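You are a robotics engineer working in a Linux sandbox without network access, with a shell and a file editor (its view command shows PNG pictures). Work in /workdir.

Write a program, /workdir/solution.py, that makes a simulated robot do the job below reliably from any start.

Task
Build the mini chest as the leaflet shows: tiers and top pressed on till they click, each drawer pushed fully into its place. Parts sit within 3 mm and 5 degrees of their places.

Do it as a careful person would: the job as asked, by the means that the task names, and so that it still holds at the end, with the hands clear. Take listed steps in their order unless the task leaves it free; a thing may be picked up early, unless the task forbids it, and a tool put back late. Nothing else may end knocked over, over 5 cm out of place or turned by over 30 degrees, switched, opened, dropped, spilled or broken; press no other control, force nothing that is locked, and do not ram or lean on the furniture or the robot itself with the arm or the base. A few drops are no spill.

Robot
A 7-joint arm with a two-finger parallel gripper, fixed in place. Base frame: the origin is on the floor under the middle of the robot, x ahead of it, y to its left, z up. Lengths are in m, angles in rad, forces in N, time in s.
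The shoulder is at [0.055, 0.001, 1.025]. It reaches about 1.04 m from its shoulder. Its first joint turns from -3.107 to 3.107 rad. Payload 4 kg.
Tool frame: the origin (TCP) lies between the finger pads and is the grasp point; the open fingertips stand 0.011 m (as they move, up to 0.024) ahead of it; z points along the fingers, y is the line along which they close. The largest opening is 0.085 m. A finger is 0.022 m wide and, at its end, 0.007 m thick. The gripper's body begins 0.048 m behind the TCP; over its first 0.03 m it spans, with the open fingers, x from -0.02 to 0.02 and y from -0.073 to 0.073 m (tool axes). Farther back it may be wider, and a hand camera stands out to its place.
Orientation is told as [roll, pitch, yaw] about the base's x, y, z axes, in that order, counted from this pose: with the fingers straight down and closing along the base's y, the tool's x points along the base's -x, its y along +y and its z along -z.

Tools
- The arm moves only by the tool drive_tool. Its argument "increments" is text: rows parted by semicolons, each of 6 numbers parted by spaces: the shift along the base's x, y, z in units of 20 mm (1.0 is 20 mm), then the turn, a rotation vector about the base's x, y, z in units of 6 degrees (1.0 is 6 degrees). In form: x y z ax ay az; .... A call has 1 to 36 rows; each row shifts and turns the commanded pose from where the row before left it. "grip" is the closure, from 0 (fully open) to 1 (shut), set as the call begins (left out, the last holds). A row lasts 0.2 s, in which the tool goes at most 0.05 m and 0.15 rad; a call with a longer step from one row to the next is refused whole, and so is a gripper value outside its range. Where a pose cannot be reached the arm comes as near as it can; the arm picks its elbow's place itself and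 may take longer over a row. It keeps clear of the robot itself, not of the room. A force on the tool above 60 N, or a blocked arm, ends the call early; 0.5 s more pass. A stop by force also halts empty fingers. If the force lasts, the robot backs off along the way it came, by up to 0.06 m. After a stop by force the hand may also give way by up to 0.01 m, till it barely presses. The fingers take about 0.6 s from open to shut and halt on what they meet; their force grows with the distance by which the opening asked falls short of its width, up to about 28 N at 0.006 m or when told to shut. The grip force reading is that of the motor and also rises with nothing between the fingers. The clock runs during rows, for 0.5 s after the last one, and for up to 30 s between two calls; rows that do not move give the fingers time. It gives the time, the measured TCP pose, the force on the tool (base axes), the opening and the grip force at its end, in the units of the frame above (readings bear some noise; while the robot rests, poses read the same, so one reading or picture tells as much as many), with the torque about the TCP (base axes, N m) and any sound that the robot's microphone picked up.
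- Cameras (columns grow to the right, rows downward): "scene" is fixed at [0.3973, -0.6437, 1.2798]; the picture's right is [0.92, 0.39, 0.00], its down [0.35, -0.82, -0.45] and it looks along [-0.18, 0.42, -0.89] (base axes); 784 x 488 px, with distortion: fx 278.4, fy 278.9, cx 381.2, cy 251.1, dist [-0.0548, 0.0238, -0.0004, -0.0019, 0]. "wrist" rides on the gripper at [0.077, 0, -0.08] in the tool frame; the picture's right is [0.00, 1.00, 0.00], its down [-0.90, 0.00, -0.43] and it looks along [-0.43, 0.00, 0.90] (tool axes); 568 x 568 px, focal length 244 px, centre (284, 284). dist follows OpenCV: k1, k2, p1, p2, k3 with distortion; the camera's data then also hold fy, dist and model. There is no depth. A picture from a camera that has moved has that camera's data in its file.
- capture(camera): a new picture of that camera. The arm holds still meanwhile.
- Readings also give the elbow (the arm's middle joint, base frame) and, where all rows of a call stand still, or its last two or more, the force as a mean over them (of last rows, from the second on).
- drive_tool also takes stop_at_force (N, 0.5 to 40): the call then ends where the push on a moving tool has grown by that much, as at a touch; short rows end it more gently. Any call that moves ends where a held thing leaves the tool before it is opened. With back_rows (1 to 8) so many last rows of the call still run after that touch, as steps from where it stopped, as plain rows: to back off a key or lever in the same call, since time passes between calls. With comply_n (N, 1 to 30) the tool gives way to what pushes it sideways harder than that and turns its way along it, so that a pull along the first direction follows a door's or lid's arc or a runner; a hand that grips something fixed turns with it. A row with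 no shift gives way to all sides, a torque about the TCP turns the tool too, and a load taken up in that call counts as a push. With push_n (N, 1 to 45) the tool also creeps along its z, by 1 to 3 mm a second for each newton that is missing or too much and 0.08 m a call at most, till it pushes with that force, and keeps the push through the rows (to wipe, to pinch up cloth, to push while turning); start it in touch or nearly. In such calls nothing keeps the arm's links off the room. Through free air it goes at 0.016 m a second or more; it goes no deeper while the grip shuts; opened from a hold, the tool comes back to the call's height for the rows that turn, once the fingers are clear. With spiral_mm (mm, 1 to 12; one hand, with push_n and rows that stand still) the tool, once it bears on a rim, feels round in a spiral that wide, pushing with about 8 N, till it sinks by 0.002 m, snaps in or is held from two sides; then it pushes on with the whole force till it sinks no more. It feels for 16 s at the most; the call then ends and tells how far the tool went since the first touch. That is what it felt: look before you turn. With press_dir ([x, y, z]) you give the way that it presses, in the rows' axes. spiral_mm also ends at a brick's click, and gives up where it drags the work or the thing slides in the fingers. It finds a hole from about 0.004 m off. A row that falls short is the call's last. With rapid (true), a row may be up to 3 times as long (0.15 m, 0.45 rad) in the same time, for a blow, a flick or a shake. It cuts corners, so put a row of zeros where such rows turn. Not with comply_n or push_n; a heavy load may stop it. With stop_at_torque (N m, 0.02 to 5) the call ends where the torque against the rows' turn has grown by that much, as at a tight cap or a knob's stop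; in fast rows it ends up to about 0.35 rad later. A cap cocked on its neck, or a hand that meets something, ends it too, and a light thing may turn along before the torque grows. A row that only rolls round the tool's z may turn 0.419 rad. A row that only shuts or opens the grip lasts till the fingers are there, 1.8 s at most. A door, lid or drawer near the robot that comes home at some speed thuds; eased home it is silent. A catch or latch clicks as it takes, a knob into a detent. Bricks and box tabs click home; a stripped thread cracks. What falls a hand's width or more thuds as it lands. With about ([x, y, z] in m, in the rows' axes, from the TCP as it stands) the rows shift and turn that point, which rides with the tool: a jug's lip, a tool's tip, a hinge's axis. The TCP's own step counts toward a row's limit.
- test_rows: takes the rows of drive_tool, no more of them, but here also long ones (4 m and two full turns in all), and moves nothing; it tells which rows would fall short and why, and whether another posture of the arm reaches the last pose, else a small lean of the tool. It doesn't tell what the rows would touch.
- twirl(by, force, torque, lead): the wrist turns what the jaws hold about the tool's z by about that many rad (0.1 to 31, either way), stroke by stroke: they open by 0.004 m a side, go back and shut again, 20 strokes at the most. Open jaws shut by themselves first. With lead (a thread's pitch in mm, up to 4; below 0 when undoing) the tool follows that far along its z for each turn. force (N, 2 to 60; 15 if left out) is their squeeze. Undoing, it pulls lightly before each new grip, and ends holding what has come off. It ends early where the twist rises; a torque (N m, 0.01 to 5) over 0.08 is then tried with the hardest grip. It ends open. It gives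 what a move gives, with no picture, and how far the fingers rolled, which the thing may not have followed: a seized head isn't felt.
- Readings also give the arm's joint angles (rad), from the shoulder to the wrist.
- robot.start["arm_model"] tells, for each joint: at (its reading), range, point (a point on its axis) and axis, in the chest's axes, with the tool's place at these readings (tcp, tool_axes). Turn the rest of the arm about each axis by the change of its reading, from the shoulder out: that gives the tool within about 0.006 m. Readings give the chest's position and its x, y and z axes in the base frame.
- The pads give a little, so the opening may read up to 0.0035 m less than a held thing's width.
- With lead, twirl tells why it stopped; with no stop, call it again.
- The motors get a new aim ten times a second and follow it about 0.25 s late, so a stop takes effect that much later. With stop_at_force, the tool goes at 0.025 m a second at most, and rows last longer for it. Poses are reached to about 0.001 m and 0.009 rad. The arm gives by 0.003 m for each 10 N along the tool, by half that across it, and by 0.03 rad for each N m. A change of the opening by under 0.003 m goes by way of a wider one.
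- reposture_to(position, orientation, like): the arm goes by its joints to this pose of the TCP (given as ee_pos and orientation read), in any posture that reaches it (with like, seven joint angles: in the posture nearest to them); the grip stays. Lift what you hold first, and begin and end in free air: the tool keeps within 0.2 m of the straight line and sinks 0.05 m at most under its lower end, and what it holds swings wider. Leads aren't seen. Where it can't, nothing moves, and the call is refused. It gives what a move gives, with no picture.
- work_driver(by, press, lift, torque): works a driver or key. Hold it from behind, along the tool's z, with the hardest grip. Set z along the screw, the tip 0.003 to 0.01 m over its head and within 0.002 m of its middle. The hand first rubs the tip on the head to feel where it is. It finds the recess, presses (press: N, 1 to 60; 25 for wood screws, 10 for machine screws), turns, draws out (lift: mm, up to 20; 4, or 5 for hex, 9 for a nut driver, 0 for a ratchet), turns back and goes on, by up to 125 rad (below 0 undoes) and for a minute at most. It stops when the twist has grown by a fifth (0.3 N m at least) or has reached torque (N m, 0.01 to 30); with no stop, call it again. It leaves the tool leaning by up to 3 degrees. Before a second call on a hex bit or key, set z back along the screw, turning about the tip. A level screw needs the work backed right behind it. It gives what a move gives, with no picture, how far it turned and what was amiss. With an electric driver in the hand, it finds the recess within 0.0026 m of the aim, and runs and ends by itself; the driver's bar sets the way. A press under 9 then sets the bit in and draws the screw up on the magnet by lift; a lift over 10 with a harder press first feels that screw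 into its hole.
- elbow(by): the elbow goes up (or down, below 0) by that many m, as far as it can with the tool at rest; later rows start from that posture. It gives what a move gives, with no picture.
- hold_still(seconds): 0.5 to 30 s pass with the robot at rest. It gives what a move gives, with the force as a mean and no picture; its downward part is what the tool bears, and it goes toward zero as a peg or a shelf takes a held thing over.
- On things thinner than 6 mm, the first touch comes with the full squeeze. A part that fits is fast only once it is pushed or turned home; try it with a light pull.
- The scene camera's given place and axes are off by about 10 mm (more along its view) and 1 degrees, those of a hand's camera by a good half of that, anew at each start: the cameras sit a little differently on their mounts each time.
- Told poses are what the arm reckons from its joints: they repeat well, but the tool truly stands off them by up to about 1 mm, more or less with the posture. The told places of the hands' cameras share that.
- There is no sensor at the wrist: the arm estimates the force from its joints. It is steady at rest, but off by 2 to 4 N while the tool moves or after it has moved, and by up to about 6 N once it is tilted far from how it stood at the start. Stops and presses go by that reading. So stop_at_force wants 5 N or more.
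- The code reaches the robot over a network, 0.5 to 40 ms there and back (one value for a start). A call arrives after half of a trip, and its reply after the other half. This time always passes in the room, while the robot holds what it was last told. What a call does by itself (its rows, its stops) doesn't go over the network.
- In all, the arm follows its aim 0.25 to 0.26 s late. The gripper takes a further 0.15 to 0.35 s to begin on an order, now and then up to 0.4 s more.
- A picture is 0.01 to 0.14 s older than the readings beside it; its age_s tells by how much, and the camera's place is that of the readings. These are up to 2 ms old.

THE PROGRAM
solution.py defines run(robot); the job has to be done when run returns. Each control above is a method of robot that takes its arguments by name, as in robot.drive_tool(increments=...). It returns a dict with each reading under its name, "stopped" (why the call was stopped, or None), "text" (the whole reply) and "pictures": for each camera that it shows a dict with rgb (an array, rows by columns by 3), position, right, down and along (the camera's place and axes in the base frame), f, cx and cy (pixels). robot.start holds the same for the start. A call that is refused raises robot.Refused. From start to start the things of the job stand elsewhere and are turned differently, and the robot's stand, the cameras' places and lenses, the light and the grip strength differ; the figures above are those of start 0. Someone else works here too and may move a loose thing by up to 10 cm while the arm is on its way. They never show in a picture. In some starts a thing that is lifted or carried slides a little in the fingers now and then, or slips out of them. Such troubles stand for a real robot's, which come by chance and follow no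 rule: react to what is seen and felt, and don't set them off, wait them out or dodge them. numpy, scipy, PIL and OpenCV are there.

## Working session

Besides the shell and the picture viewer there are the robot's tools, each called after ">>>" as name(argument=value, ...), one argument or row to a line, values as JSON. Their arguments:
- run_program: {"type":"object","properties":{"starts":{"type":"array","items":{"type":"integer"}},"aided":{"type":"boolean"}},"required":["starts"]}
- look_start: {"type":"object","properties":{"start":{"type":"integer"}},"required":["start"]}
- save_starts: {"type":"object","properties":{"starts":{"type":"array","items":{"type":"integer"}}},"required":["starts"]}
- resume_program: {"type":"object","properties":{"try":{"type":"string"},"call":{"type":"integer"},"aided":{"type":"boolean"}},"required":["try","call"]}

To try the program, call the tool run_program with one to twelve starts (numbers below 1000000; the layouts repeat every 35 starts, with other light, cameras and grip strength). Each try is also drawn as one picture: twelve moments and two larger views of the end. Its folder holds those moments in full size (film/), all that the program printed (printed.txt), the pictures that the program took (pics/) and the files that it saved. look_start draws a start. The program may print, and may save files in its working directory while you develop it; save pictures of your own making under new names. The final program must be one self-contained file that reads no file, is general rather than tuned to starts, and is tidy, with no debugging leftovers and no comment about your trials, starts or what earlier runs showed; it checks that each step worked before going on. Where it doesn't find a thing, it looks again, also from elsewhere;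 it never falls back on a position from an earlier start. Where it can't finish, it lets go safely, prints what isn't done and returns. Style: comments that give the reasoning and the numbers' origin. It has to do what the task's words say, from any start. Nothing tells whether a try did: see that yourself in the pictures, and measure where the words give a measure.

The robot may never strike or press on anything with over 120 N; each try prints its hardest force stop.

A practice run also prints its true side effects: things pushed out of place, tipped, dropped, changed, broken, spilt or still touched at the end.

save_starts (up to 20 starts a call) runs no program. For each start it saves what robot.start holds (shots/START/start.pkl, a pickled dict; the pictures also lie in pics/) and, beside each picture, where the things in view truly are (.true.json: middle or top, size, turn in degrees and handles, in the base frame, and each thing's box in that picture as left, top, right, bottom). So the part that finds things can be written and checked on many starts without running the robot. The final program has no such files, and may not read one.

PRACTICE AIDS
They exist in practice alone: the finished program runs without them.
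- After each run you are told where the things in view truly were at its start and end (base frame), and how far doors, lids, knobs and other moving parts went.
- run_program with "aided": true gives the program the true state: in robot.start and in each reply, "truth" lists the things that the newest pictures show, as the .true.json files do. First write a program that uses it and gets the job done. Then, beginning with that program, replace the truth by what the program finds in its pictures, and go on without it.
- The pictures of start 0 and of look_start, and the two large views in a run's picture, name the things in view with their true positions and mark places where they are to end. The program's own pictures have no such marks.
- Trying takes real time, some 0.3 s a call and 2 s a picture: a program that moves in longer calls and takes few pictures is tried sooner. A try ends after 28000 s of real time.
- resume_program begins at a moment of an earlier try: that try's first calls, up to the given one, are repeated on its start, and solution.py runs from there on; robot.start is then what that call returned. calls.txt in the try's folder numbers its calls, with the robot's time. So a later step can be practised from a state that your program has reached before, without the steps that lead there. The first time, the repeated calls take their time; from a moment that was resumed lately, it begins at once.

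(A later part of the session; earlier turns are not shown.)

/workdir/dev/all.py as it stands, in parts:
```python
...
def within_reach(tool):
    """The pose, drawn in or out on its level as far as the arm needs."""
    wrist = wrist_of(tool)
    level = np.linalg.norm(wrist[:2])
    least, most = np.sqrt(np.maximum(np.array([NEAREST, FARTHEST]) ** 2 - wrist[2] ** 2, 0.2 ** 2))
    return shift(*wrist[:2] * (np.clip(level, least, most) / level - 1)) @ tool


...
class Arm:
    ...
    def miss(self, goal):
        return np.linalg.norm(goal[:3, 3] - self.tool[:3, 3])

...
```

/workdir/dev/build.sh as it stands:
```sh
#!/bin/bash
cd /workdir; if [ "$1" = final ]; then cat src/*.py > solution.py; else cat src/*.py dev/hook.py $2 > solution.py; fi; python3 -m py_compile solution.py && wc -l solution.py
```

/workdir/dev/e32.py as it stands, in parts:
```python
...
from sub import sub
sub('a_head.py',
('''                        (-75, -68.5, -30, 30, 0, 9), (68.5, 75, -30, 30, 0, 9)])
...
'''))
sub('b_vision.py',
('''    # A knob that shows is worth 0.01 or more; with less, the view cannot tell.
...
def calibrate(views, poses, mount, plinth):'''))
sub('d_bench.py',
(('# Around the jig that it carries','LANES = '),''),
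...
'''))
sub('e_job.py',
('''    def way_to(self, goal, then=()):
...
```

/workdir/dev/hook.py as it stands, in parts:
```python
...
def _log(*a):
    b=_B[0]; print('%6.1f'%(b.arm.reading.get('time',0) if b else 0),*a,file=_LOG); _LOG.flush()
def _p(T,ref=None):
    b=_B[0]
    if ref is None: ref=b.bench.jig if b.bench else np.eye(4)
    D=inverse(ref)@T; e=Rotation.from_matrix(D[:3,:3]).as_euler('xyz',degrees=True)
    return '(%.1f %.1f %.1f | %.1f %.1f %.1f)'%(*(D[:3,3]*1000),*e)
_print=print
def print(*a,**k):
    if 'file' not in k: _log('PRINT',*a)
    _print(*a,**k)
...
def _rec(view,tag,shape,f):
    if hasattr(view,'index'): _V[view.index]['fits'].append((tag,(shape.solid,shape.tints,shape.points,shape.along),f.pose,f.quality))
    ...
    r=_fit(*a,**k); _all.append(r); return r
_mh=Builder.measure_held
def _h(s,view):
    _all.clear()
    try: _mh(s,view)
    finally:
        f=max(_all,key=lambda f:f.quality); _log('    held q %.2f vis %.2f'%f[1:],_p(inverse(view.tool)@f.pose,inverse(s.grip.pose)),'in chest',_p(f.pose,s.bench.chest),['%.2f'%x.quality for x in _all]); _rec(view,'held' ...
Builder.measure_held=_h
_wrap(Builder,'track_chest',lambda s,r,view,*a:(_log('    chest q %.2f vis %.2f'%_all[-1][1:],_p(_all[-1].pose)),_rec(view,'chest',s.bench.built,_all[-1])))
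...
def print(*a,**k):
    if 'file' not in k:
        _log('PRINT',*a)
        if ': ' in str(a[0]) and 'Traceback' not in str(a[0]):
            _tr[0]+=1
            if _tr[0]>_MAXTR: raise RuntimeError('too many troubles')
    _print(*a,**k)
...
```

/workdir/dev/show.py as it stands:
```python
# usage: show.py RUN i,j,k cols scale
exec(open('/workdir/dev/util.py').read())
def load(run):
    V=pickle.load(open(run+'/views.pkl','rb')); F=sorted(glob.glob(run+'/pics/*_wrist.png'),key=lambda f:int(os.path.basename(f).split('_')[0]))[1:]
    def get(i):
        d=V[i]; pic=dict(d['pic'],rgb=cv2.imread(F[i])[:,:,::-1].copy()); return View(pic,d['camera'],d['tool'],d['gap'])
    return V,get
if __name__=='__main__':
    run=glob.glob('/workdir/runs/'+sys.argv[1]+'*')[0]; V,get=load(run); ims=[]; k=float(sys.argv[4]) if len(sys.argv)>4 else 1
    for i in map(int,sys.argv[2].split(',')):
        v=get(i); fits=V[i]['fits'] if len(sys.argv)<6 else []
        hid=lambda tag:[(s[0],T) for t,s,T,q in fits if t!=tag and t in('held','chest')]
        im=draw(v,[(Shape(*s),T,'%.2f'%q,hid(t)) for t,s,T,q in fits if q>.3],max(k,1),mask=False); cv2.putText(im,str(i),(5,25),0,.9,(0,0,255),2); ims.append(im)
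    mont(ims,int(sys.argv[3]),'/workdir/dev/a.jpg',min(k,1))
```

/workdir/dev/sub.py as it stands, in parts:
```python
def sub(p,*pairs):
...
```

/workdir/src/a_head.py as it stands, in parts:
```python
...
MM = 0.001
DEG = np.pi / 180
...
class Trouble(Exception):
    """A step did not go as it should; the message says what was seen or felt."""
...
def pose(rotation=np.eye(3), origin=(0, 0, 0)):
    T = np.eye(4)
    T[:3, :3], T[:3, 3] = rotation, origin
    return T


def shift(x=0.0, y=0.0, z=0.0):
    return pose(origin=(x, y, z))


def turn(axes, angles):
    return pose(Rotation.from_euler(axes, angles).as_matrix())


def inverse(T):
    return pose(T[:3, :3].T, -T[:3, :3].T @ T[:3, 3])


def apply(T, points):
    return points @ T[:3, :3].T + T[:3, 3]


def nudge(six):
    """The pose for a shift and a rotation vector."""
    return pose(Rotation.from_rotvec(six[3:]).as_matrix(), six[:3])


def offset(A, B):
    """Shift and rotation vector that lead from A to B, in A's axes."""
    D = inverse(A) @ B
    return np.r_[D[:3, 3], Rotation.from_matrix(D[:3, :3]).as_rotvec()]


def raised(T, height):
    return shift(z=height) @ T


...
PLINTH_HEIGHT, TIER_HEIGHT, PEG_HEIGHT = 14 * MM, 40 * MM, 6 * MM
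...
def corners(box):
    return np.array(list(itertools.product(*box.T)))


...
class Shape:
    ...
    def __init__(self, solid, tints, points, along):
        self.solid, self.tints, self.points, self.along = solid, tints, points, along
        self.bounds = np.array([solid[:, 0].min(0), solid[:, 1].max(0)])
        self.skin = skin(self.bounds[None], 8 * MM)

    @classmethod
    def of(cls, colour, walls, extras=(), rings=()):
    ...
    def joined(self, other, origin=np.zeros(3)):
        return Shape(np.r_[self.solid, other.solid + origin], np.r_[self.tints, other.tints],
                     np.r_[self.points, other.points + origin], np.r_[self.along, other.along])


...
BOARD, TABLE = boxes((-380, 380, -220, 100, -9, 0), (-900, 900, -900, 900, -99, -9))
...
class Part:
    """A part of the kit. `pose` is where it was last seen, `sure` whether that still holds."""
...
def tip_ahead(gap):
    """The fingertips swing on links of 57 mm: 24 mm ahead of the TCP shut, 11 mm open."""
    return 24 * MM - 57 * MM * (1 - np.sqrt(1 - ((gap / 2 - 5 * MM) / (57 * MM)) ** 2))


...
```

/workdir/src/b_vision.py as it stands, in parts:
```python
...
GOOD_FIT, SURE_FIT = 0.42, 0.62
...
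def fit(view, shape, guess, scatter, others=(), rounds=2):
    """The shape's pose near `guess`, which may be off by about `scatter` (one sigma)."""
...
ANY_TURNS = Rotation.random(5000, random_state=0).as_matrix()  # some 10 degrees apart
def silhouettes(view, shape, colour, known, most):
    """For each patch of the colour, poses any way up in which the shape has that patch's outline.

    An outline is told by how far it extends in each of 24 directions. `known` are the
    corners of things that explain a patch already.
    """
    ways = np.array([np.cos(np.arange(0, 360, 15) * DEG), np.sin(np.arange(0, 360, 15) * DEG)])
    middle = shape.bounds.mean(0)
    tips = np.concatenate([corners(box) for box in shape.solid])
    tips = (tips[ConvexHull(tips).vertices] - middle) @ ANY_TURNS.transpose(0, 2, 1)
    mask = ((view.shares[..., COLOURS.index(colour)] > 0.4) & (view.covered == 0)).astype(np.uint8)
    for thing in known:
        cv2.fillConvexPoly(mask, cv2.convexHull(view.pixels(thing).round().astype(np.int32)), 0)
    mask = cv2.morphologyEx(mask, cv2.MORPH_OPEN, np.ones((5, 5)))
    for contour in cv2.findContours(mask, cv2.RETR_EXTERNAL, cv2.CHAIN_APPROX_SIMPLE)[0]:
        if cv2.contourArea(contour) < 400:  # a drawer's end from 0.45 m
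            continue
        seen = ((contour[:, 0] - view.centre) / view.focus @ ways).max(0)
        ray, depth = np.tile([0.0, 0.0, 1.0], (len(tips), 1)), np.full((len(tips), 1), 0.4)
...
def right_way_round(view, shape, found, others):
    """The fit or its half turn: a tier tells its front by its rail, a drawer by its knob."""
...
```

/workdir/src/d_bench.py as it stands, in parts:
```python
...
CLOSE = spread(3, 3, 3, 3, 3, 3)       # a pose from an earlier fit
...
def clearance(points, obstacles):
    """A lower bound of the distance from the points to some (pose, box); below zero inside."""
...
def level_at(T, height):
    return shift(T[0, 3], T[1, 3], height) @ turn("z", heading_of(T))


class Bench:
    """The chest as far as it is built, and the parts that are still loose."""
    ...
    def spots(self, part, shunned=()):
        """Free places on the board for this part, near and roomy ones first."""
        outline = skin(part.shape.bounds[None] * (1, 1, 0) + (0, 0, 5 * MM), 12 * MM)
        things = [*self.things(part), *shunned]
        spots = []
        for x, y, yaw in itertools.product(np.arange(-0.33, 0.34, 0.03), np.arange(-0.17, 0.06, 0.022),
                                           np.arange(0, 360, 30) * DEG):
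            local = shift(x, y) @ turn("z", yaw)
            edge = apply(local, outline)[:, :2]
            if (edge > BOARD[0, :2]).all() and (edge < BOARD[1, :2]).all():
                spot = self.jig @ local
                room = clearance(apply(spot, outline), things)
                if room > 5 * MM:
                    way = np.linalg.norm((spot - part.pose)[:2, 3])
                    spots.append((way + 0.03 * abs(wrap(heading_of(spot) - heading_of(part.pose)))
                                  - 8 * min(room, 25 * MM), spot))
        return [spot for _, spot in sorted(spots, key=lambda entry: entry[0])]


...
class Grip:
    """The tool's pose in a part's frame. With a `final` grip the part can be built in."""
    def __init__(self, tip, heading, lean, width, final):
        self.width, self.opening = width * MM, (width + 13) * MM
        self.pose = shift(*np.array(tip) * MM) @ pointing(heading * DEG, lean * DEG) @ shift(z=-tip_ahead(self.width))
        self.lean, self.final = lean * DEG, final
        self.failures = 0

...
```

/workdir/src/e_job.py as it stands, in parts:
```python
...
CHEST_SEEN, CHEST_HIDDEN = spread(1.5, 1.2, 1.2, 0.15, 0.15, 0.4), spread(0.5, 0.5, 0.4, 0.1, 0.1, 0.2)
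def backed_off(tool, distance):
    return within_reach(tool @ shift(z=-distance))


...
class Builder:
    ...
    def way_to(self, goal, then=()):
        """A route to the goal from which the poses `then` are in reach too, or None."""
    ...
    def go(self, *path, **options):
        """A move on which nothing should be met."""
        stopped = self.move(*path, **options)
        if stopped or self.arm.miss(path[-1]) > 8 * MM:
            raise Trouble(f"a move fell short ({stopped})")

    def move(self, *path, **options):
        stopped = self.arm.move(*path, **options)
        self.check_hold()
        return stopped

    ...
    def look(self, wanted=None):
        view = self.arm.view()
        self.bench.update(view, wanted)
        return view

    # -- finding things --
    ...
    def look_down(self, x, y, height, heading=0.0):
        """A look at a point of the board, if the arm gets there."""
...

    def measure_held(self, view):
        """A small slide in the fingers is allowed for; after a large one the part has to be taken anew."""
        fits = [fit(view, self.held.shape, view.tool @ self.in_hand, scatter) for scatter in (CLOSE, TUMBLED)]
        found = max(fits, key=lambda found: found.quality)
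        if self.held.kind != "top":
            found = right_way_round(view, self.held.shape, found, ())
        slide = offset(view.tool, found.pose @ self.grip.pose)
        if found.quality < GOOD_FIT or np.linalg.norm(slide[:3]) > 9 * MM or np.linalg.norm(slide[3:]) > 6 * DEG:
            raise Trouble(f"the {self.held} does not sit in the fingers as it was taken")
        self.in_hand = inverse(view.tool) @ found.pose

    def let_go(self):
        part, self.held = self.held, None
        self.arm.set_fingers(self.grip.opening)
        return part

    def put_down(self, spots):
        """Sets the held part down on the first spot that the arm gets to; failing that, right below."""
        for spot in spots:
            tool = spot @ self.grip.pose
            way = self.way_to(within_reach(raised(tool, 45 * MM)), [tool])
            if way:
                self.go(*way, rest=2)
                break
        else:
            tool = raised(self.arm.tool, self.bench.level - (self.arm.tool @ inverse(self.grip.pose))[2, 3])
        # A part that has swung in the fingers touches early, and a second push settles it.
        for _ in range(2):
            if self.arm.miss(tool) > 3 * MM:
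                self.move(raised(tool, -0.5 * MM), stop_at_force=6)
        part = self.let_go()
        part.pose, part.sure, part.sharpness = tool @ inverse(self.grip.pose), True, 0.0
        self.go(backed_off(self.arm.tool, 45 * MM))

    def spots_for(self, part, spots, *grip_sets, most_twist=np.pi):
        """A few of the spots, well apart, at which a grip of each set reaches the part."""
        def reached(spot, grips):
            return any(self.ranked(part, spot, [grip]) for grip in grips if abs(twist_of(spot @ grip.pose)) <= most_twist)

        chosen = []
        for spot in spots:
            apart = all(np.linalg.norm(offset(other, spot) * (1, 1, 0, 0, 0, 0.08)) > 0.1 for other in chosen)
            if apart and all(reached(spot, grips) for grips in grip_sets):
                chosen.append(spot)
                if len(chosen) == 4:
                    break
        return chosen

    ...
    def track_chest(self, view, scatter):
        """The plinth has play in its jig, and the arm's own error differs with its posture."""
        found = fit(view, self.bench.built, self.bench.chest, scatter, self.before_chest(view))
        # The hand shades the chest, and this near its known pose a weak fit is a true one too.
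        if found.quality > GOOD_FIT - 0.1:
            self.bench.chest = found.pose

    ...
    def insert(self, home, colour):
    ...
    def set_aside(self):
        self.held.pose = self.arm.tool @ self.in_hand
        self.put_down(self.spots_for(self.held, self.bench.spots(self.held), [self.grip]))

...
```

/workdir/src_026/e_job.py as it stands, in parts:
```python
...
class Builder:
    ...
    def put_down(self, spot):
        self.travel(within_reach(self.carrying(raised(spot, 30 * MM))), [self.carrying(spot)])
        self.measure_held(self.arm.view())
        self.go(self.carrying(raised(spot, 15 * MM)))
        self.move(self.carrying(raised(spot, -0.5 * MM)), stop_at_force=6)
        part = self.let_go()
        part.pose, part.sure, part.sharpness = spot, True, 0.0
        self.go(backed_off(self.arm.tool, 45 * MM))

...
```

View /workdir/dev/a.jpg

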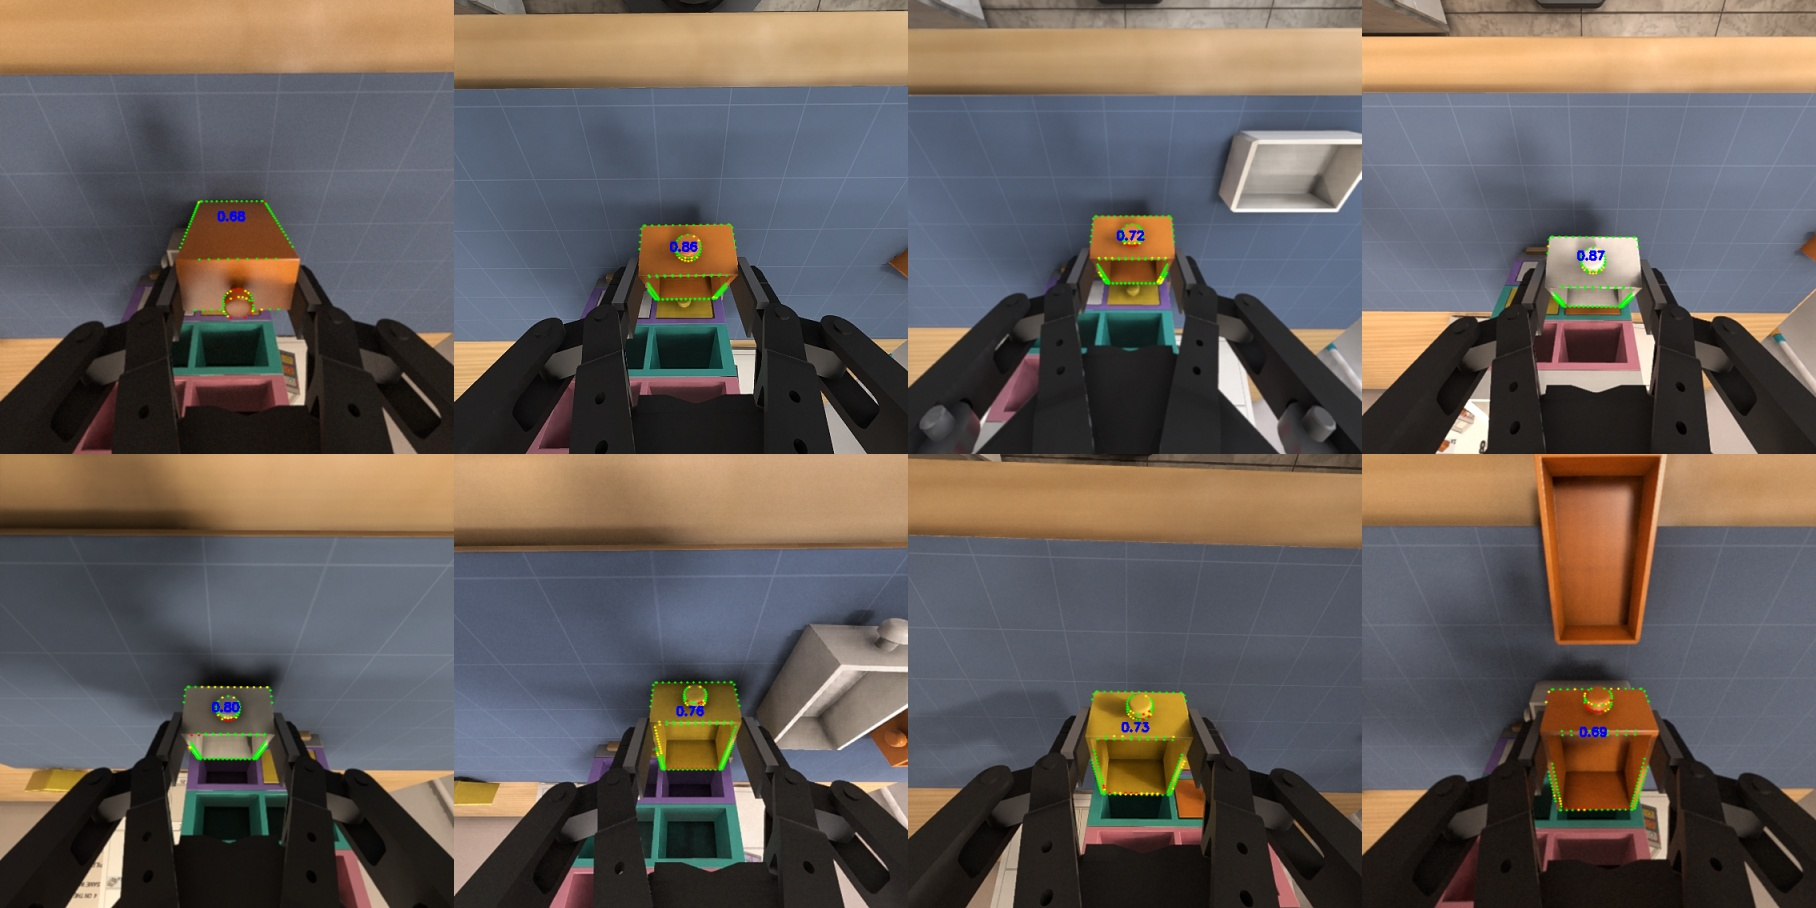

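```bash
cd /workdir; cat dev/sub.py dev/mkx.py dev/x6.py; python3 -c "import scipy;print(scipy.__version__)"; grep -n "" runs/030_start34/calls.txt | awk -F: '{print $2":"$3}' | grep -E " 42[0-9]\.| 43[0-9]\." | cut -c1-150; head -3 runs/030_start34/calls.txt | cut -c1-200; grep CAL runs/030_start34/log.txt
```

```text
def sub(p,*pairs):
    p='/workdir/src/'+p; s=open(p).read()
    for a,b in pairs:
        if isinstance(a,tuple):
            i=s.index(a[0]); j=s.index(a[1],i); s=s[:i]+b+s[j:]
        else:
            assert s.count(a)==1,(p,a,s.count(a)); s=s.replace(a,b)
    open(p,'w').write(s)
exec(open('/workdir/dev/util.py').read())
run,iv,il,side,row=sys.argv[1],int(sys.argv[2]),int(sys.argv[3]),int(sys.argv[4]),int(sys.argv[5])
V=pickle.load(open(run+'/views.pkl','rb')); d=V[iv]
mount=inverse(d['tool'])@d['camera']; F={t:T for t,s,T,q in d['fits']}; L={t:T for t,s,T,q in V[il]['fits']}
open('/workdir/dev/x6.py','w').write(f'''
def run(robot):
    Arm.move=_mv; Arm.view=_view; Arm.can_follow=_cf; Arm._listen=_li
    robot.start["pictures"]=robot.capture(camera="wrist")["pictures"]; arm=Arm(robot); f=open('x.txt','w')
    arm.mount=np.array({mount.tolist()}); chest=np.array({L['chest'].tolist()}); held=np.array({(inverse(d['tool'])@F['held']).tolist()})
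    home=shift({side}*BAY_X,DRAWER_HOME,PLINTH_HEIGHT+{row}*TIER_HEIGHT+BAY_FLOOR); out=[]
    tool=lambda gap,x,z: chest@shift(x*MM,0,z*MM)@drawn_out(home,gap*MM)@inverse(held)
    def snap(tag):
        r=robot.capture(camera="wrist"); p=r["pictures"]["wrist"]
        t=[(x['name'],x['centre'],x.get('tilt')) for x in r.get('truth',{{}}).get('things',[]) if 'top' in x['name']] if isinstance(r.get('truth'),dict) else [(x['name'],x['centre'],x.get('tilt')) for x in r.get('truth',[]) if 'top' in x['name']]
        out.append((tag,dict(p),arm.tool,arm.gap)); _print(tag,np.round(offset(chest@drawn_out(home,0),arm.tool@held)[:3]*1000,1),np.round(chest[:3,:3].T@np.array(arm.reading['ft_force']),1),t,arm.reading['stopped'],file=f)
    for x,z in ((0,0),(0,-1),(0,-2),(0,-3),(0,1),(0,2),(-1,-1),(1,-1),(-2,-1),(2,-1)):
        for gap in (9,6,3): arm.move(tool(gap,x,z),step=10*MM)
        snap((x,z,3))
        arm.move(tool(-6,x,z),stop_at_force=6,step=2*MM); snap((x,z,-6))
        arm.move(tool(9,x,z),step=5*MM)
    _pk.dump((out,arm.mount,chest,held,home),open('x.pkl','wb')); f.close()
''')

def run(robot):
    Arm.move=_mv; Arm.view=_view; Arm.can_follow=_cf; Arm._listen=_li
    robot.start["pictures"]=robot.capture(camera="wrist")["pictures"]; arm=Arm(robot); f=open('x.txt','w')
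    arm.mount=np.array([[-0.011383395476410176, -0.9019255687620622, -0.4317414581907296, 0.07887769784451948], [0.9999320587731211, -0.009184137109864566, -0.007178402558651339, -0.007372257284967647], [0.002509212062478164, -0.4317938397415799, 0.9019688374971986, -0.07599902218012555], [0.0, 0.0, 0.0, 1.0]]); chest=np.array([[-0.7063498068179968, 0.7078615050474809, 0.0014283137239551173, 0.42130154996381186], [-0.7078629420340244, -0.7063485801325303, -0.0013185748729937323, -0.44247234574021105], [7.551897678436923e-05, -0.0019424254616006236, 0.9999981106383211, 0.7295567000129609], [0.0, 0.0, 0.0, 1.0]]); held=np.array([[-0.010626776568634096, -0.9830226249619548, -0.18317639158109073, -0.021729574661944584], [-0.9999425052072822, 0.010184137752360661, 0.003357025175080221, 1.9722217591132407e-05], [-0.0014345380948284979, 0.1832015342488967, -0.983074330836334, 0.032051408664292125], [0.0, 0.0, 0.0, 1.0]])
    home=shift(1*BAY_X,DRAWER_HOME,PLINTH_HEIGHT+2*TIER_HEIGHT+BAY_FLOOR); out=[]
    tool=lambda gap,x,z: chest@shift(x*MM,0,z*MM)@drawn_out(home,gap*MM)@inverse(held)
    def snap(tag):
        r=robot.capture(camera="wrist"); p=r["pictures"]["wrist"]
        t=[(x['name'],x['centre'],x.get('tilt')) for x in r.get('truth',{}).get('things',[]) if 'top' in x['name']] if isinstance(r.get('truth'),dict) else [(x['name'],x['centre'],x.get('tilt')) for x in r.get('truth',[]) if 'top' in x['name']]
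        out.append((tag,dict(p),arm.tool,arm.gap)); _print(tag,np.round(offset(chest@drawn_out(home,0),arm.tool@held)[:3]*1000,1),np.round(chest[:3,:3].T@np.array(arm.reading['ft_force']),1),t,arm.reading['stopped'],file=f)
    for x,z in ((0,0),(0,-1),(0,-2),(0,-3),(0,1),(0,2),(-1,-1),(1,-1),(-2,-1),(2,-1)):
        for gap in (9,6,3): arm.move(tool(gap,x,z),step=10*MM)
        snap((x,z,3))
        arm.move(tool(-6,x,z),stop_at_force=6,step=2*MM); snap((x,z,-6))
        arm.move(tool(9,x,z),step=5*MM)
    _pk.dump((out,arm.mount,chest,held,home),open('x.pkl','wb')); f.close()
1.16.1
262 420.1 s drive_tool:
263 420.2 s test_rows:
264 427.3 s drive_tool:
265 428.8 s drive_tool:
266 428.8 s capture:
267 429.6 s test_rows:
268 431.6 s drive_tool:
269 432.1 s test_rows:
270 434.0 s drive_tool:
271 435.3 s drive_tool:
272 436.3 s drive_tool:
273 438.0 s drive_tool:
274 439.1 s drive_tool:
275 439.1 s test_rows:
1 8.0 s test_rows
2 13.3 s drive_tool
3 13.3 s capture
  32.4 CAL (491.4 -371.5 729.2 | 0.0 0.0 -135.1) (-5.0 2.3 7.3 | -0.2 0.4 0.4) leaflet (4.0 116.0 -9.0 | -29.0 0.0 0.0)
```

```bash
cd /workdir; cp -r src src_030; cat > dev/e33.py <<'E'
import sys; sys.path.insert(0,'dev')
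from sub import sub
sub('a_head.py',
('''        self.bounds = np.array([solid[:, 0].min(0), solid[:, 1].max(0)])
''','''        self.bounds = np.array([solid[:, 0].min(0), solid[:, 1].max(0)])
        tips = np.concatenate([corners(box) for box in solid])
        self.tips = tips[ConvexHull(tips).vertices]
'''))
sub('b_vision.py',
('''    tips = np.concatenate([corners(box) for box in shape.solid])
    tips = (tips[ConvexHull(tips).vertices] - middle) @ ANY_TURNS.transpose(0, 2, 1)
''','''    tips = (shape.tips - middle) @ ANY_TURNS.transpose(0, 2, 1)
'''))
sub('d_bench.py',
('''                room = clearance(apply(spot, outline), things)
''','''                # The table ends just before the board, so that edge is shunned like a thing.
                room = min(clearance(apply(spot, outline), things), edge[:, 1].min() - BOARD[0, 1])
'''),
('''        self.lean, self.final = lean * DEG, final
''','''        self.pinch = shift(z=tip_ahead(self.width) - 6 * MM)  # the middle of what the pads bear on
        self.lean, self.final = lean * DEG, final
'''))
sub('e_job.py',
(('    def measure_held(self, view):','    def let_go(self):'),'''    def measure_held(self, view):
        """Finds the part in the fingers, where it may have slid down and swung about their closing line."""
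        shape, expected, pinch = self.held.shape, view.tool @ self.in_hand, view.tool @ self.grip.pinch
        found = fit(view, shape, expected, CLOSE)
        across = np.abs(self.grip.pose[:3, 1])
        play = np.r_[(9 - 7.5 * across) * MM, (1.5 + 8.5 * across) * DEG]
        for swing in np.arange(-100, 101, 20) * DEG:
            slid = fit(view, shape, raised(pinch @ turn("y", swing) @ inverse(pinch) @ expected, -8 * MM), play)
            if slid.quality > found.quality + 0.04 and slid.visible > 0.5 * found.visible:
                found = slid
        if self.held.kind == "drawer":
            found = right_way_round(view, shape, found, ())
        if found.quality > GOOD_FIT:
            self.in_hand = inverse(view.tool) @ found.pose
        return found.quality > GOOD_FIT

    def check_held(self):
        """A small slide in the fingers is allowed for; after a large one the part has to be taken anew."""
        view = self.arm.view()
        if not self.measure_held(view):
            raise Trouble(f"the {self.held} does not show in the fingers")
        slide = offset(np.eye(4), self.in_hand @ self.grip.pose)
        if np.linalg.norm(slide[:3]) > 9 * MM or np.linalg.norm(slide[3:]) > 6 * DEG:
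            raise Trouble(f"the {self.held} does not sit in the fingers as it was taken")
        return view

'''),
(('    def put_down(self, spots):','    def spots_for('),'''    def laying(self, spot):
        """Tool poses that set the held part down on the spot, and the part's pose there.

        A part that has swung lands on its lowest edge. It is tipped flat about that edge,
        and turns back between the pads meanwhile.
        """
        tool = spot @ self.grip.pose
        held, pinch = tool @ self.in_hand, (tool @ self.grip.pinch)[:3, 3]
        tips = apply(held, self.held.shape.tips)
        edge = tips[tips[:, 2].argmin()]
        righting = Rotation.align_vectors([0, 0, 1], held[:3, 2])[0].as_rotvec()
        path = []
        for share in np.linspace(0, 1, 7):
            tipped = shift(*edge) @ nudge(np.r_[0, 0, 0, share * righting]) @ shift(*-edge)
            tipped = raised(tipped, self.bench.level - apply(tipped, tips)[:, 2].min())
            path.append(shift(*apply(tipped, pinch) - pinch) @ tool)
        centring = shift(*(spot - tipped @ held)[:2, 3])
        return [centring @ T for T in path], centring @ tipped @ held

    def put_down(self, spots):
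        """Sets the held part down on the first spot that the arm gets to; failing that, right below."""
        for spot in spots:
            path, _ = self.laying(spot)
            way = self.way_to(within_reach(raised(path[0], 45 * MM)), path[::3])
            if way:
                self.go(*way, rest=2)
                break
        else:
            spot = level_at(self.arm.tool @ inverse(self.grip.pose), self.bench.level)
        self.measure_held(self.arm.view())
        path, lying = self.laying(spot)
        self.move(raised(path[0], 15 * MM), path[0], stop_at_force=6)
        if self.arm.miss(path[-1]) > 2 * MM:
            self.move(*path[1:], stop_at_force=12)
        part = self.let_go()
        part.pose, part.sure, part.sharpness = lying, True, 0.0
        self.go(backed_off(self.arm.tool, 45 * MM))

'''),
('''            view = self.arm.view()
            self.measure_held(view)
            self.track_chest(view, CHEST_SEEN)
''','''            self.track_chest(self.check_held(), CHEST_SEEN)
'''),
('''            view = self.arm.view()
            self.measure_held(view)
            self.track_chest(view, CHEST_HIDDEN)
            # On the pegs''','''            self.track_chest(self.check_held(), CHEST_HIDDEN)
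            # On the pegs'''),
('''            view = self.arm.view()
            self.measure_held(view)
            self.track_chest(view, CHEST_HIDDEN)
            if not''','''            self.track_chest(self.check_held(), CHEST_HIDDEN)
            if not'''),
('''        self.held.pose = self.arm.tool @ self.in_hand
        self.put_down''','''        self.measure_held(self.arm.view())
        self.held.pose = self.arm.tool @ self.in_hand
        self.put_down'''),
)
s=open('dev/hook.py').read()
i=s.index('_mh=Builder.measure_held'); j=s.index('Builder.measure_held=_h')
s=s[:i]+'''_mh=Builder.measure_held
def _h(s,view):
    _all.clear(); r=_mh(s,view); T=view.tool@s.in_hand
    f=min(_all,key=lambda f:np.abs(f.pose-T).sum()); _log('    held q %.2f vis %.2f'%f[1:],_p(s.in_hand,inverse(s.grip.pose)),'in chest',_p(T,s.bench.chest),r,' '.join('%.2f'%x.quality for x in _all)); _rec(view,'held',s.held.shape,f)
    return r
'''+s[j:]
open('dev/hook.py','w').write(s)
E
python3 dev/e33.py
cat > dev/mkx7.py <<'E'
exec(open('/workdir/dev/util.py').read())
V=pickle.load(open('runs/030_start34/views.pkl','rb')); d=V[48]
mount=inverse(d['tool'])@d['camera']
open('/workdir/dev/x7.py','w').write(f'''
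def run(robot):
    robot.start["pictures"]=robot.capture(camera="wrist")["pictures"]
    b=_B[0]=Builder(robot); b.arm.mount=np.array({mount.tolist()})
    b.bench=B=Bench(shift(.4914,-.3715,.7292)@turn('z',-135.1*DEG))
    for p in B.loose[:4]:
        B.built=B.built.joined(p.shape,np.array([0,0,B.height])); B.height+=TIER_HEIGHT
    B.loose=[Part('drawer','orange'),Part('drawer','white')]
    B.loose[1].pose=B.jig@shift(-.022,-.081)@turn('z',90*DEG); B.loose[1].sure=True
    b.held=B.loose[0]; b.grip=Grip((0,-25,9.4),90,10,54,True); b.in_hand=inverse(b.grip.pose)
    try:
        b.set_aside(); b.look_down(*apply(inverse(B.jig),B.loose[0].pose[:3,3])[:2],.25)
    except Exception as e: _log(_tb.format_exc()); _print('EXC',repr(e))
    _pk.dump(_V,open('views.pkl','wb'))
''')
E
python3 dev/mkx7.py; dev/build.sh dev dev/x7.py
```

```text
1818 solution.py
```

>>> resume_program(
  try="030_start34",
  call=265,
)

```text
start 34: the program ran to its end; ended at 460 s after 13 calls; force stops 0; side effects: none; picture: runs/031_start34/film.png
truly, at the start (base frame, m): little yellow drawer middle [0.293, -0.699, 0.744], turned 103.0 degrees; little white drawer middle [0.419, -0.282, 0.744], turned -117.0 degrees; little orange drawer middle [0.654, -0.111, 0.744], turned 36.0 degrees; little yellow drawer middle [0.597, -0.018, 0.744], turned -45.0 degrees; little white drawer middle [0.095, -0.623, 0.735], turned 95.0 degrees; little orange drawer middle [0.171, -0.487, 0.744], turned -33.0 degrees; purple drawer tier middle [0.264, -0.37, 0.752], turned 179.0 degrees; teal drawer tier middle [0.775, -0.215, 0.752], turned -101.0 degrees; pink drawer tier middle [0.381, -0.503, 0.752], turned -135.0 degrees; trinket top middle [0.48, -0.145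, 0.738], turned -35.0 degrees; blue project board middle [0.449, -0.329, 0.729], turned -135.0 degrees; drawer plinth middle [0.492, -0.371, 0.739], turned -135.0 degrees; mini chest leaflet middle [0.64, -0.519, 0.853], turned -135.0 degrees
truly, at the end (base frame, m): little white drawer middle [0.445, -0.302, 0.744], turned -45.0 degrees; little orange drawer middle [0.405, -0.218, 0.777], turned -44.0 degrees; little yellow drawer middle [0.508, -0.346, 0.761], turned -135.0 degrees; little white drawer middle [0.465, -0.389, 0.761], turned -135.0 degrees; little orange drawer middle [0.225, -0.41, 0.744], turned 50.0 degrees; purple drawer tier middle [0.492, -0.372, 0.766], turned -135.0 degrees; teal drawer tier middle [0.492, -0.372, 0.806], turned -135.0 degrees; pink drawer tier middle [0.492, -0.372, 0.846], turned -135.0 degrees; trinket top middle [0.492, -0.372, 0.872], turned 45.0 degrees; blue project board middle [0.449, -0.329, 0.729], turned -135.0 degrees; drawer plinth middle [0.492, -0.372, 0.739], turned -135.0 degrees
```

```bash
cd /workdir; cut -c1-250 runs/031_start34/log.txt; python3 dev/show.py 031_start34 0,1,2 3 1; ls runs/031_start34 runs/031_start34/pics
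```

```text
 428.8 view 0
 428.8     held q 0.70 vis 0.79 (0.5 -43.4 -13.5 | -78.9 -0.1 0.1) in chest (-30.8 -144.4 44.7 | -78.8 0.3 -0.1) True 0.13 0.27 0.18 0.10 0.15 0.20 0.18 0.52 0.24 0.70 0.70 0.70 0.81
 428.8 PUT orange drawer ['(-30.0 -170.0 0.0 | 0.0 0.0 90.0)', '(-30.0 -170.0 0.0 | 0.0 0.0 -90.0)', '(-120.0 -126.0 0.0 | 0.0 0.0 0.0)', '(90.0 -126.0 0.0 | 0.0 0.0 0.0)']
 428.8   test True 2.6s
 446.8   move 41 {'rest': 2} at [ -77.7 -171.2  128.8] err [ 1.7 -0.7 -0.1] F [ 0.8  0.  -0.1] gap 0.0541 q [ 0.2 -0.4  0.7 -1.4]   17.8s
 446.8 view 1
 446.8     held q 0.73 vis 0.80 (0.5 -42.8 -14.6 | -79.0 -0.2 1.4) in chest (-63.2 -170.4 85.5 | -79.1 -0.4 91.5) True 0.73 0.24 0.23 0.25 0.27 0.53 0.72 0.70 0.19 0.30 0.29 0.18 0.79
 449.8   move 2 {'stop_at_force': 6} at [ -78.3 -171.6   84.8] err [ 0.6 -0.2 -0.3] F [ 1.1 -0.7  0.5] gap 0.0541 q [ 0.1 -0.4  0.6 -1.4]   6.2s
 452.4   move 6 {'stop_at_force': 12} at [ -39.4 -168.9   83.9] err [-37.9   0.6  48.3] F [ 0.4 -0.6  0.9] gap 0.0541 q [ 0.1 -0.4  0.6 -1.3]  stopped in row 3: the force on the tool changed by as much as was aske 6.9s
 454.1   move 1 {'opening': 0.067, 'rest': 3} at [ -39.4 -168.9   83.9] err [0. 0. 0.] F [ 0.1 -0.6  0. ] gap 0.0676 q [ 0.1 -0.4  0.6 -1.3]   3.2s
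 455.2   move 1 {} at [ -30.7 -168.3  128.2] err [0.4 0.6 0.1] F [ 0.4 -0.1  0.3] gap 0.0676 q [ 0.1 -0.4  0.7 -1.3]   1.5s
 455.2   test True 0.2s
 459.7   move 18 {'opening': 0.085, 'rest': 2} at [ -30.4 -246.6  169.9] err [-0.4  0.4 -0.1] F [ 0.6 -0.6 -0.1] gap 0.0853 q [-0.1  0.   0.8 -0.3]   5.6s
 459.7 view 2
 459.7     meas orange drawer q 0.02 vis 1.00 fill 0.40 (-28.6 -169.6 0.0 | -0.0 0.0 90.7) 
 459.7     meas orange drawer q 0.03 vis 1.00 fill 0.36 (-28.5 -187.5 0.0 | -0.0 -0.0 89.9) 
 459.7     meas white drawer q 0.85 vis 0.61 fill 0.99 (-21.4 -81.3 0.0 | 0.0 0.0 90.1) 
 459.7     meas orange drawer q 0.07 vis 1.00 fill 0.51 (-44.1 -161.9 0.1 | -0.0 0.0 -179.6) search
runs/031_start34:
calls.txt
film
film.png
log.txt
pics
printed.txt
solution.py
views.pkl

runs/031_start34/pics:
305_wrist.json
305_wrist.png
306_wrist.json
306_wrist.png
310_wrist.json
310_wrist.png
318_wrist.json
318_wrist.png
```

View /workdir/runs/031_start34/film.png

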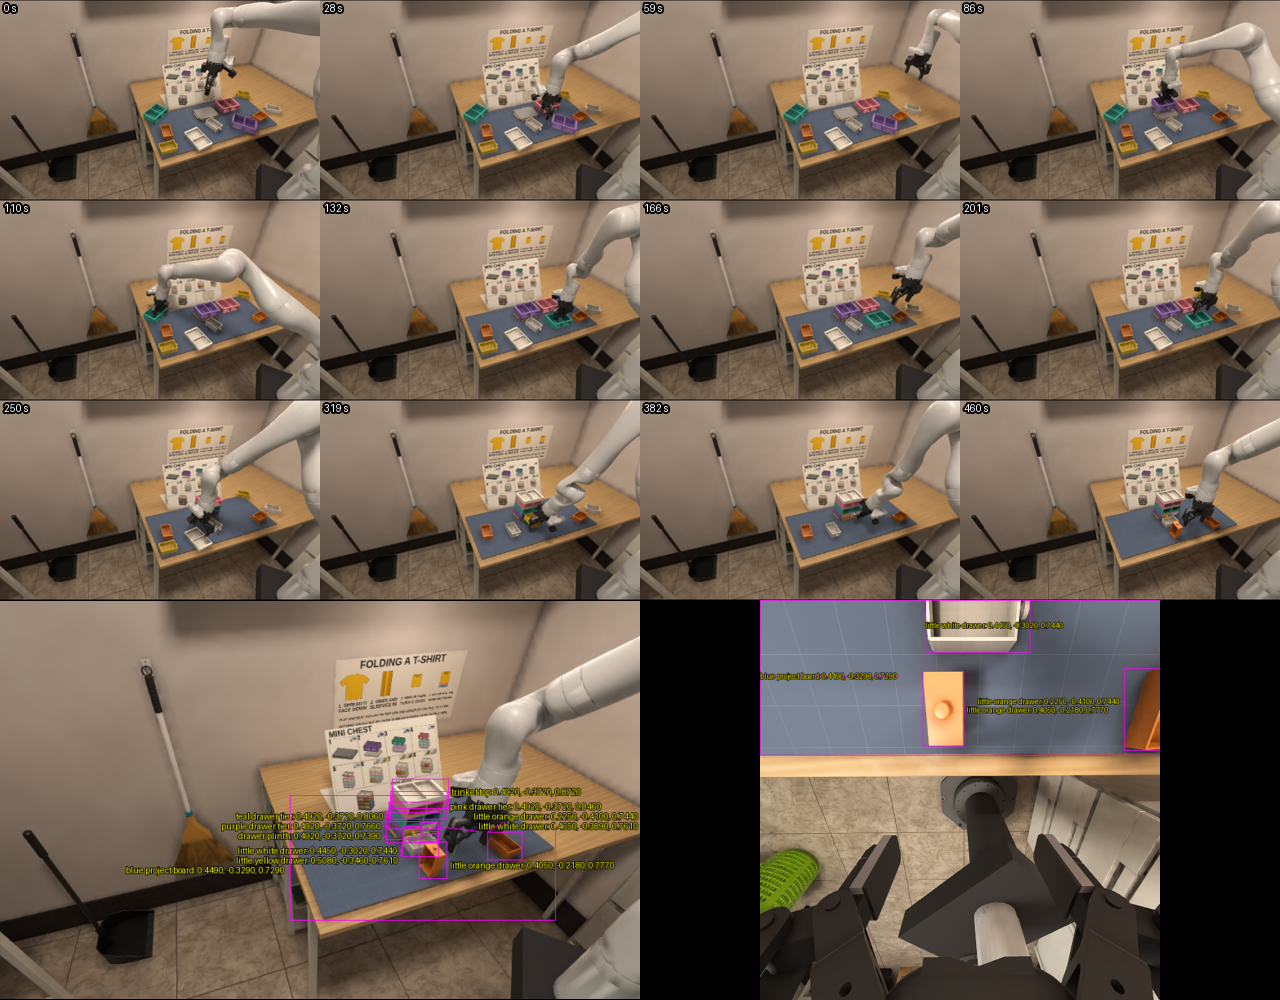

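```bash
cd /workdir; cat > dev/e34.py <<'E'
import sys; sys.path.insert(0,'dev')
from sub import sub
sub('e_job.py',
(('    def laying(self, spot):','    def spots_for('),'''    def laying(self, spot):
        """How the held part gets onto the spot: the tool when it touches and when it lies, and its pose then.

        A part that has swung lands on its lowest edge. It is tipped flat about that edge,
        and turns back between the pads meanwhile.
        """
        tool = spot @ self.grip.pose
        held, pinch = tool @ self.in_hand, (tool @ self.grip.pinch)[:3, 3]
        tips = apply(held, self.held.shape.tips)
        edge = tips[tips[:, 2].argmin()]
        righting = Rotation.align_vectors([0, 0, 1], held[:3, 2])[0].as_matrix()
        tipped = pose(righting, edge) @ shift(*-edge)
        lying = pose((tipped @ held)[:3, :3], spot[:3, 3])
        last = shift(*apply(lying @ inverse(held), pinch) - pinch) @ tool
        first = shift(*pinch - apply(tipped, pinch)) @ last
        return raised(first, self.bench.level - apply(first @ self.in_hand, self.held.shape.tips)[:, 2].min()), last, lying

    def put_down(self, spots):
        """Sets the held part down on the first spot that the arm gets to; failing that, right below."""
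        for spot in spots:
            first, last, _ = self.laying(spot)
            way = self.way_to(within_reach(raised(first, 45 * MM)), [first, last])
            if way:
                self.go(*way, rest=2)
                break
        else:
            spot = level_at(self.arm.tool @ inverse(self.grip.pose), self.bench.level)
        self.measure_held(self.arm.view())
        first, last, lying = self.laying(spot)
        self.move(raised(first, 15 * MM), first, stop_at_force=6)
        if self.arm.miss(last) > 3 * MM:
            self.move(raised(last, self.arm.tool[2, 3] - last[2, 3]), step=2.5 * MM, rest=6,
                      push_n=15, press_dir=[0, 0, -1])
        part = self.let_go()
        part.pose, part.sure, part.sharpness = lying, True, 0.0
        self.go(backed_off(self.arm.tool, 45 * MM))

'''))
E
python3 dev/e34.py; dev/build.sh dev dev/x7.py
```

```text
1817 solution.py
```

>>> resume_program(
  try="030_start34",
  call=265,
)

```text
start 34: the program ran to its end; ended at 467 s after 14 calls; force stops 0; side effects: none; picture: runs/032_start34/film.png
truly, at the start (base frame, m): little yellow drawer middle [0.293, -0.699, 0.744], turned 103.0 degrees; little white drawer middle [0.419, -0.282, 0.744], turned -117.0 degrees; little orange drawer middle [0.654, -0.111, 0.744], turned 36.0 degrees; little yellow drawer middle [0.597, -0.018, 0.744], turned -45.0 degrees; little white drawer middle [0.095, -0.623, 0.735], turned 95.0 degrees; little orange drawer middle [0.171, -0.487, 0.744], turned -33.0 degrees; purple drawer tier middle [0.264, -0.37, 0.752], turned 179.0 degrees; teal drawer tier middle [0.775, -0.215, 0.752], turned -101.0 degrees; pink drawer tier middle [0.381, -0.503, 0.752], turned -135.0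 degrees; trinket top middle [0.48, -0.145, 0.738], turned -35.0 degrees; blue project board middle [0.449, -0.329, 0.729], turned -135.0 degrees; drawer plinth middle [0.492, -0.371, 0.739], turned -135.0 degrees; mini chest leaflet middle [0.64, -0.519, 0.853], turned -135.0 degrees
truly, at the end (base frame, m): little white drawer middle [0.445, -0.302, 0.744], turned -45.0 degrees; little orange drawer middle [0.38, -0.244, 0.777], turned -45.0 degrees; little yellow drawer middle [0.508, -0.346, 0.761], turned -135.0 degrees; little white drawer middle [0.465, -0.389, 0.761], turned -135.0 degrees; little orange drawer middle [0.225, -0.41, 0.744], turned 50.0 degrees; purple drawer tier middle [0.492, -0.372, 0.766], turned -135.0 degrees; teal drawer tier middle [0.492, -0.372, 0.806], turned -135.0 degrees; pink drawer tier middle [0.492, -0.372, 0.846], turned -135.0 degrees; trinket top middle [0.492, -0.372, 0.872], turned 45.0 degrees; blue project board middle [0.449, -0.329, 0.729], turned -135.0 degrees; drawer plinth middle [0.492, -0.372, 0.739], turned -135.0 degrees
```

```bash
cd /workdir; cut -c1-250 runs/032_start34/log.txt
```

```text
 428.8 view 0
 428.8     held q 0.70 vis 0.79 (0.5 -43.3 -13.6 | -78.9 -0.1 0.2) in chest (-30.8 -144.4 44.6 | -78.8 0.3 0.0) True 0.10 0.35 0.22 0.11 0.17 0.21 0.18 0.21 0.32 0.70 0.70 0.70 0.81
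 428.8 PUT orange drawer ['(-30.0 -170.0 0.0 | 0.0 0.0 90.0)', '(-30.0 -170.0 0.0 | 0.0 0.0 -90.0)', '(-120.0 -126.0 0.0 | 0.0 0.0 0.0)', '(90.0 -126.0 0.0 | 0.0 0.0 0.0)']
 428.8   test True 3.0s
 447.9   move 41 {'rest': 2} at [ -78.1 -170.6  128.9] err [ 1.2 -0.  -0.1] F [ 1.4 -0.1  0.2] gap 0.0541 q [ 0.2 -0.4  0.7 -1.4]   18.9s
 447.9 view 1
 447.9     held q 0.74 vis 0.80 (0.6 -42.8 -14.6 | -79.0 -0.2 1.4) in chest (-63.7 -169.9 85.6 | -79.0 -0.3 91.6) True 0.74 0.25 0.24 0.24 0.32 0.62 0.75 0.71 0.10 0.32 0.26 0.23 0.80
 451.0   move 2 {'stop_at_force': 6} at [ -78.  -171.4   85.1] err [ 0.8  0.  -0. ] F [ 0.7 -0.4 -0.3] gap 0.0541 q [ 0.1 -0.4  0.6 -1.4]   5.0s
 459.4   move 1 {'step': 0.0025, 'rest': 6, 'push_n': 15, 'press_dir': [0, 0, -1]} at [  -3.3 -167.5   83.6] err [-1.8  2.  -1.5] F [-2.2 -1.1 14.9] gap 0.0541 q [ 0.1 -0.4  0.6 -1.2]   23.9s
 461.5   move 1 {'opening': 0.067, 'rest': 3} at [  -3.2 -167.7   83.9] err [ 0.1 -0.2  0.3] F [ 1.1 -1.4 -0.3] gap 0.0676 q [ 0.1 -0.4  0.6 -1.2]   4.3s
 462.6   move 1 {} at [   6.7 -169.5  121.6] err [ 1.9 -1.7 -6.6] F [ 1.1 -2.3 -0.1] gap 0.0676 q [ 0.2 -0.4  0.7 -1.2]   2.1s
 462.6   test True 0.2s
 467.1   move 18 {'opening': 0.085, 'rest': 2} at [ -30.5 -246.9  170.6] err [-0.5  0.1  0.6] F [0.9 0.5 0.6] gap 0.0853 q [-0.1  0.   0.8 -0.3]   5.7s
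 467.1 view 2
 467.1     meas orange drawer q 0.03 vis 1.00 fill 0.46 (-32.0 -170.4 -0.0 | -0.0 -0.0 94.3) 
 467.1     meas orange drawer q 0.04 vis 1.00 fill 0.45 (-23.6 -187.3 0.1 | 0.0 -0.0 90.2) 
 467.1     meas white drawer q 0.85 vis 0.60 fill 0.99 (-21.5 -81.1 0.1 | 0.0 0.0 90.0) 
 467.1     meas orange drawer q 0.16 vis 1.00 fill 0.63 (0.8 -159.0 2.4 | -2.5 -6.1 -179.3) search
 467.1     meas orange drawer q 0.17 vis 1.00 fill 0.69 (1.8 -202.6 -5.3 | -1.5 -2.3 0.7) search
 467.1     meas orange drawer q 0.07 vis 0.82 fill 0.58 (1.6 -129.8 -0.1 | 0.0 -0.0 179.1) search
```

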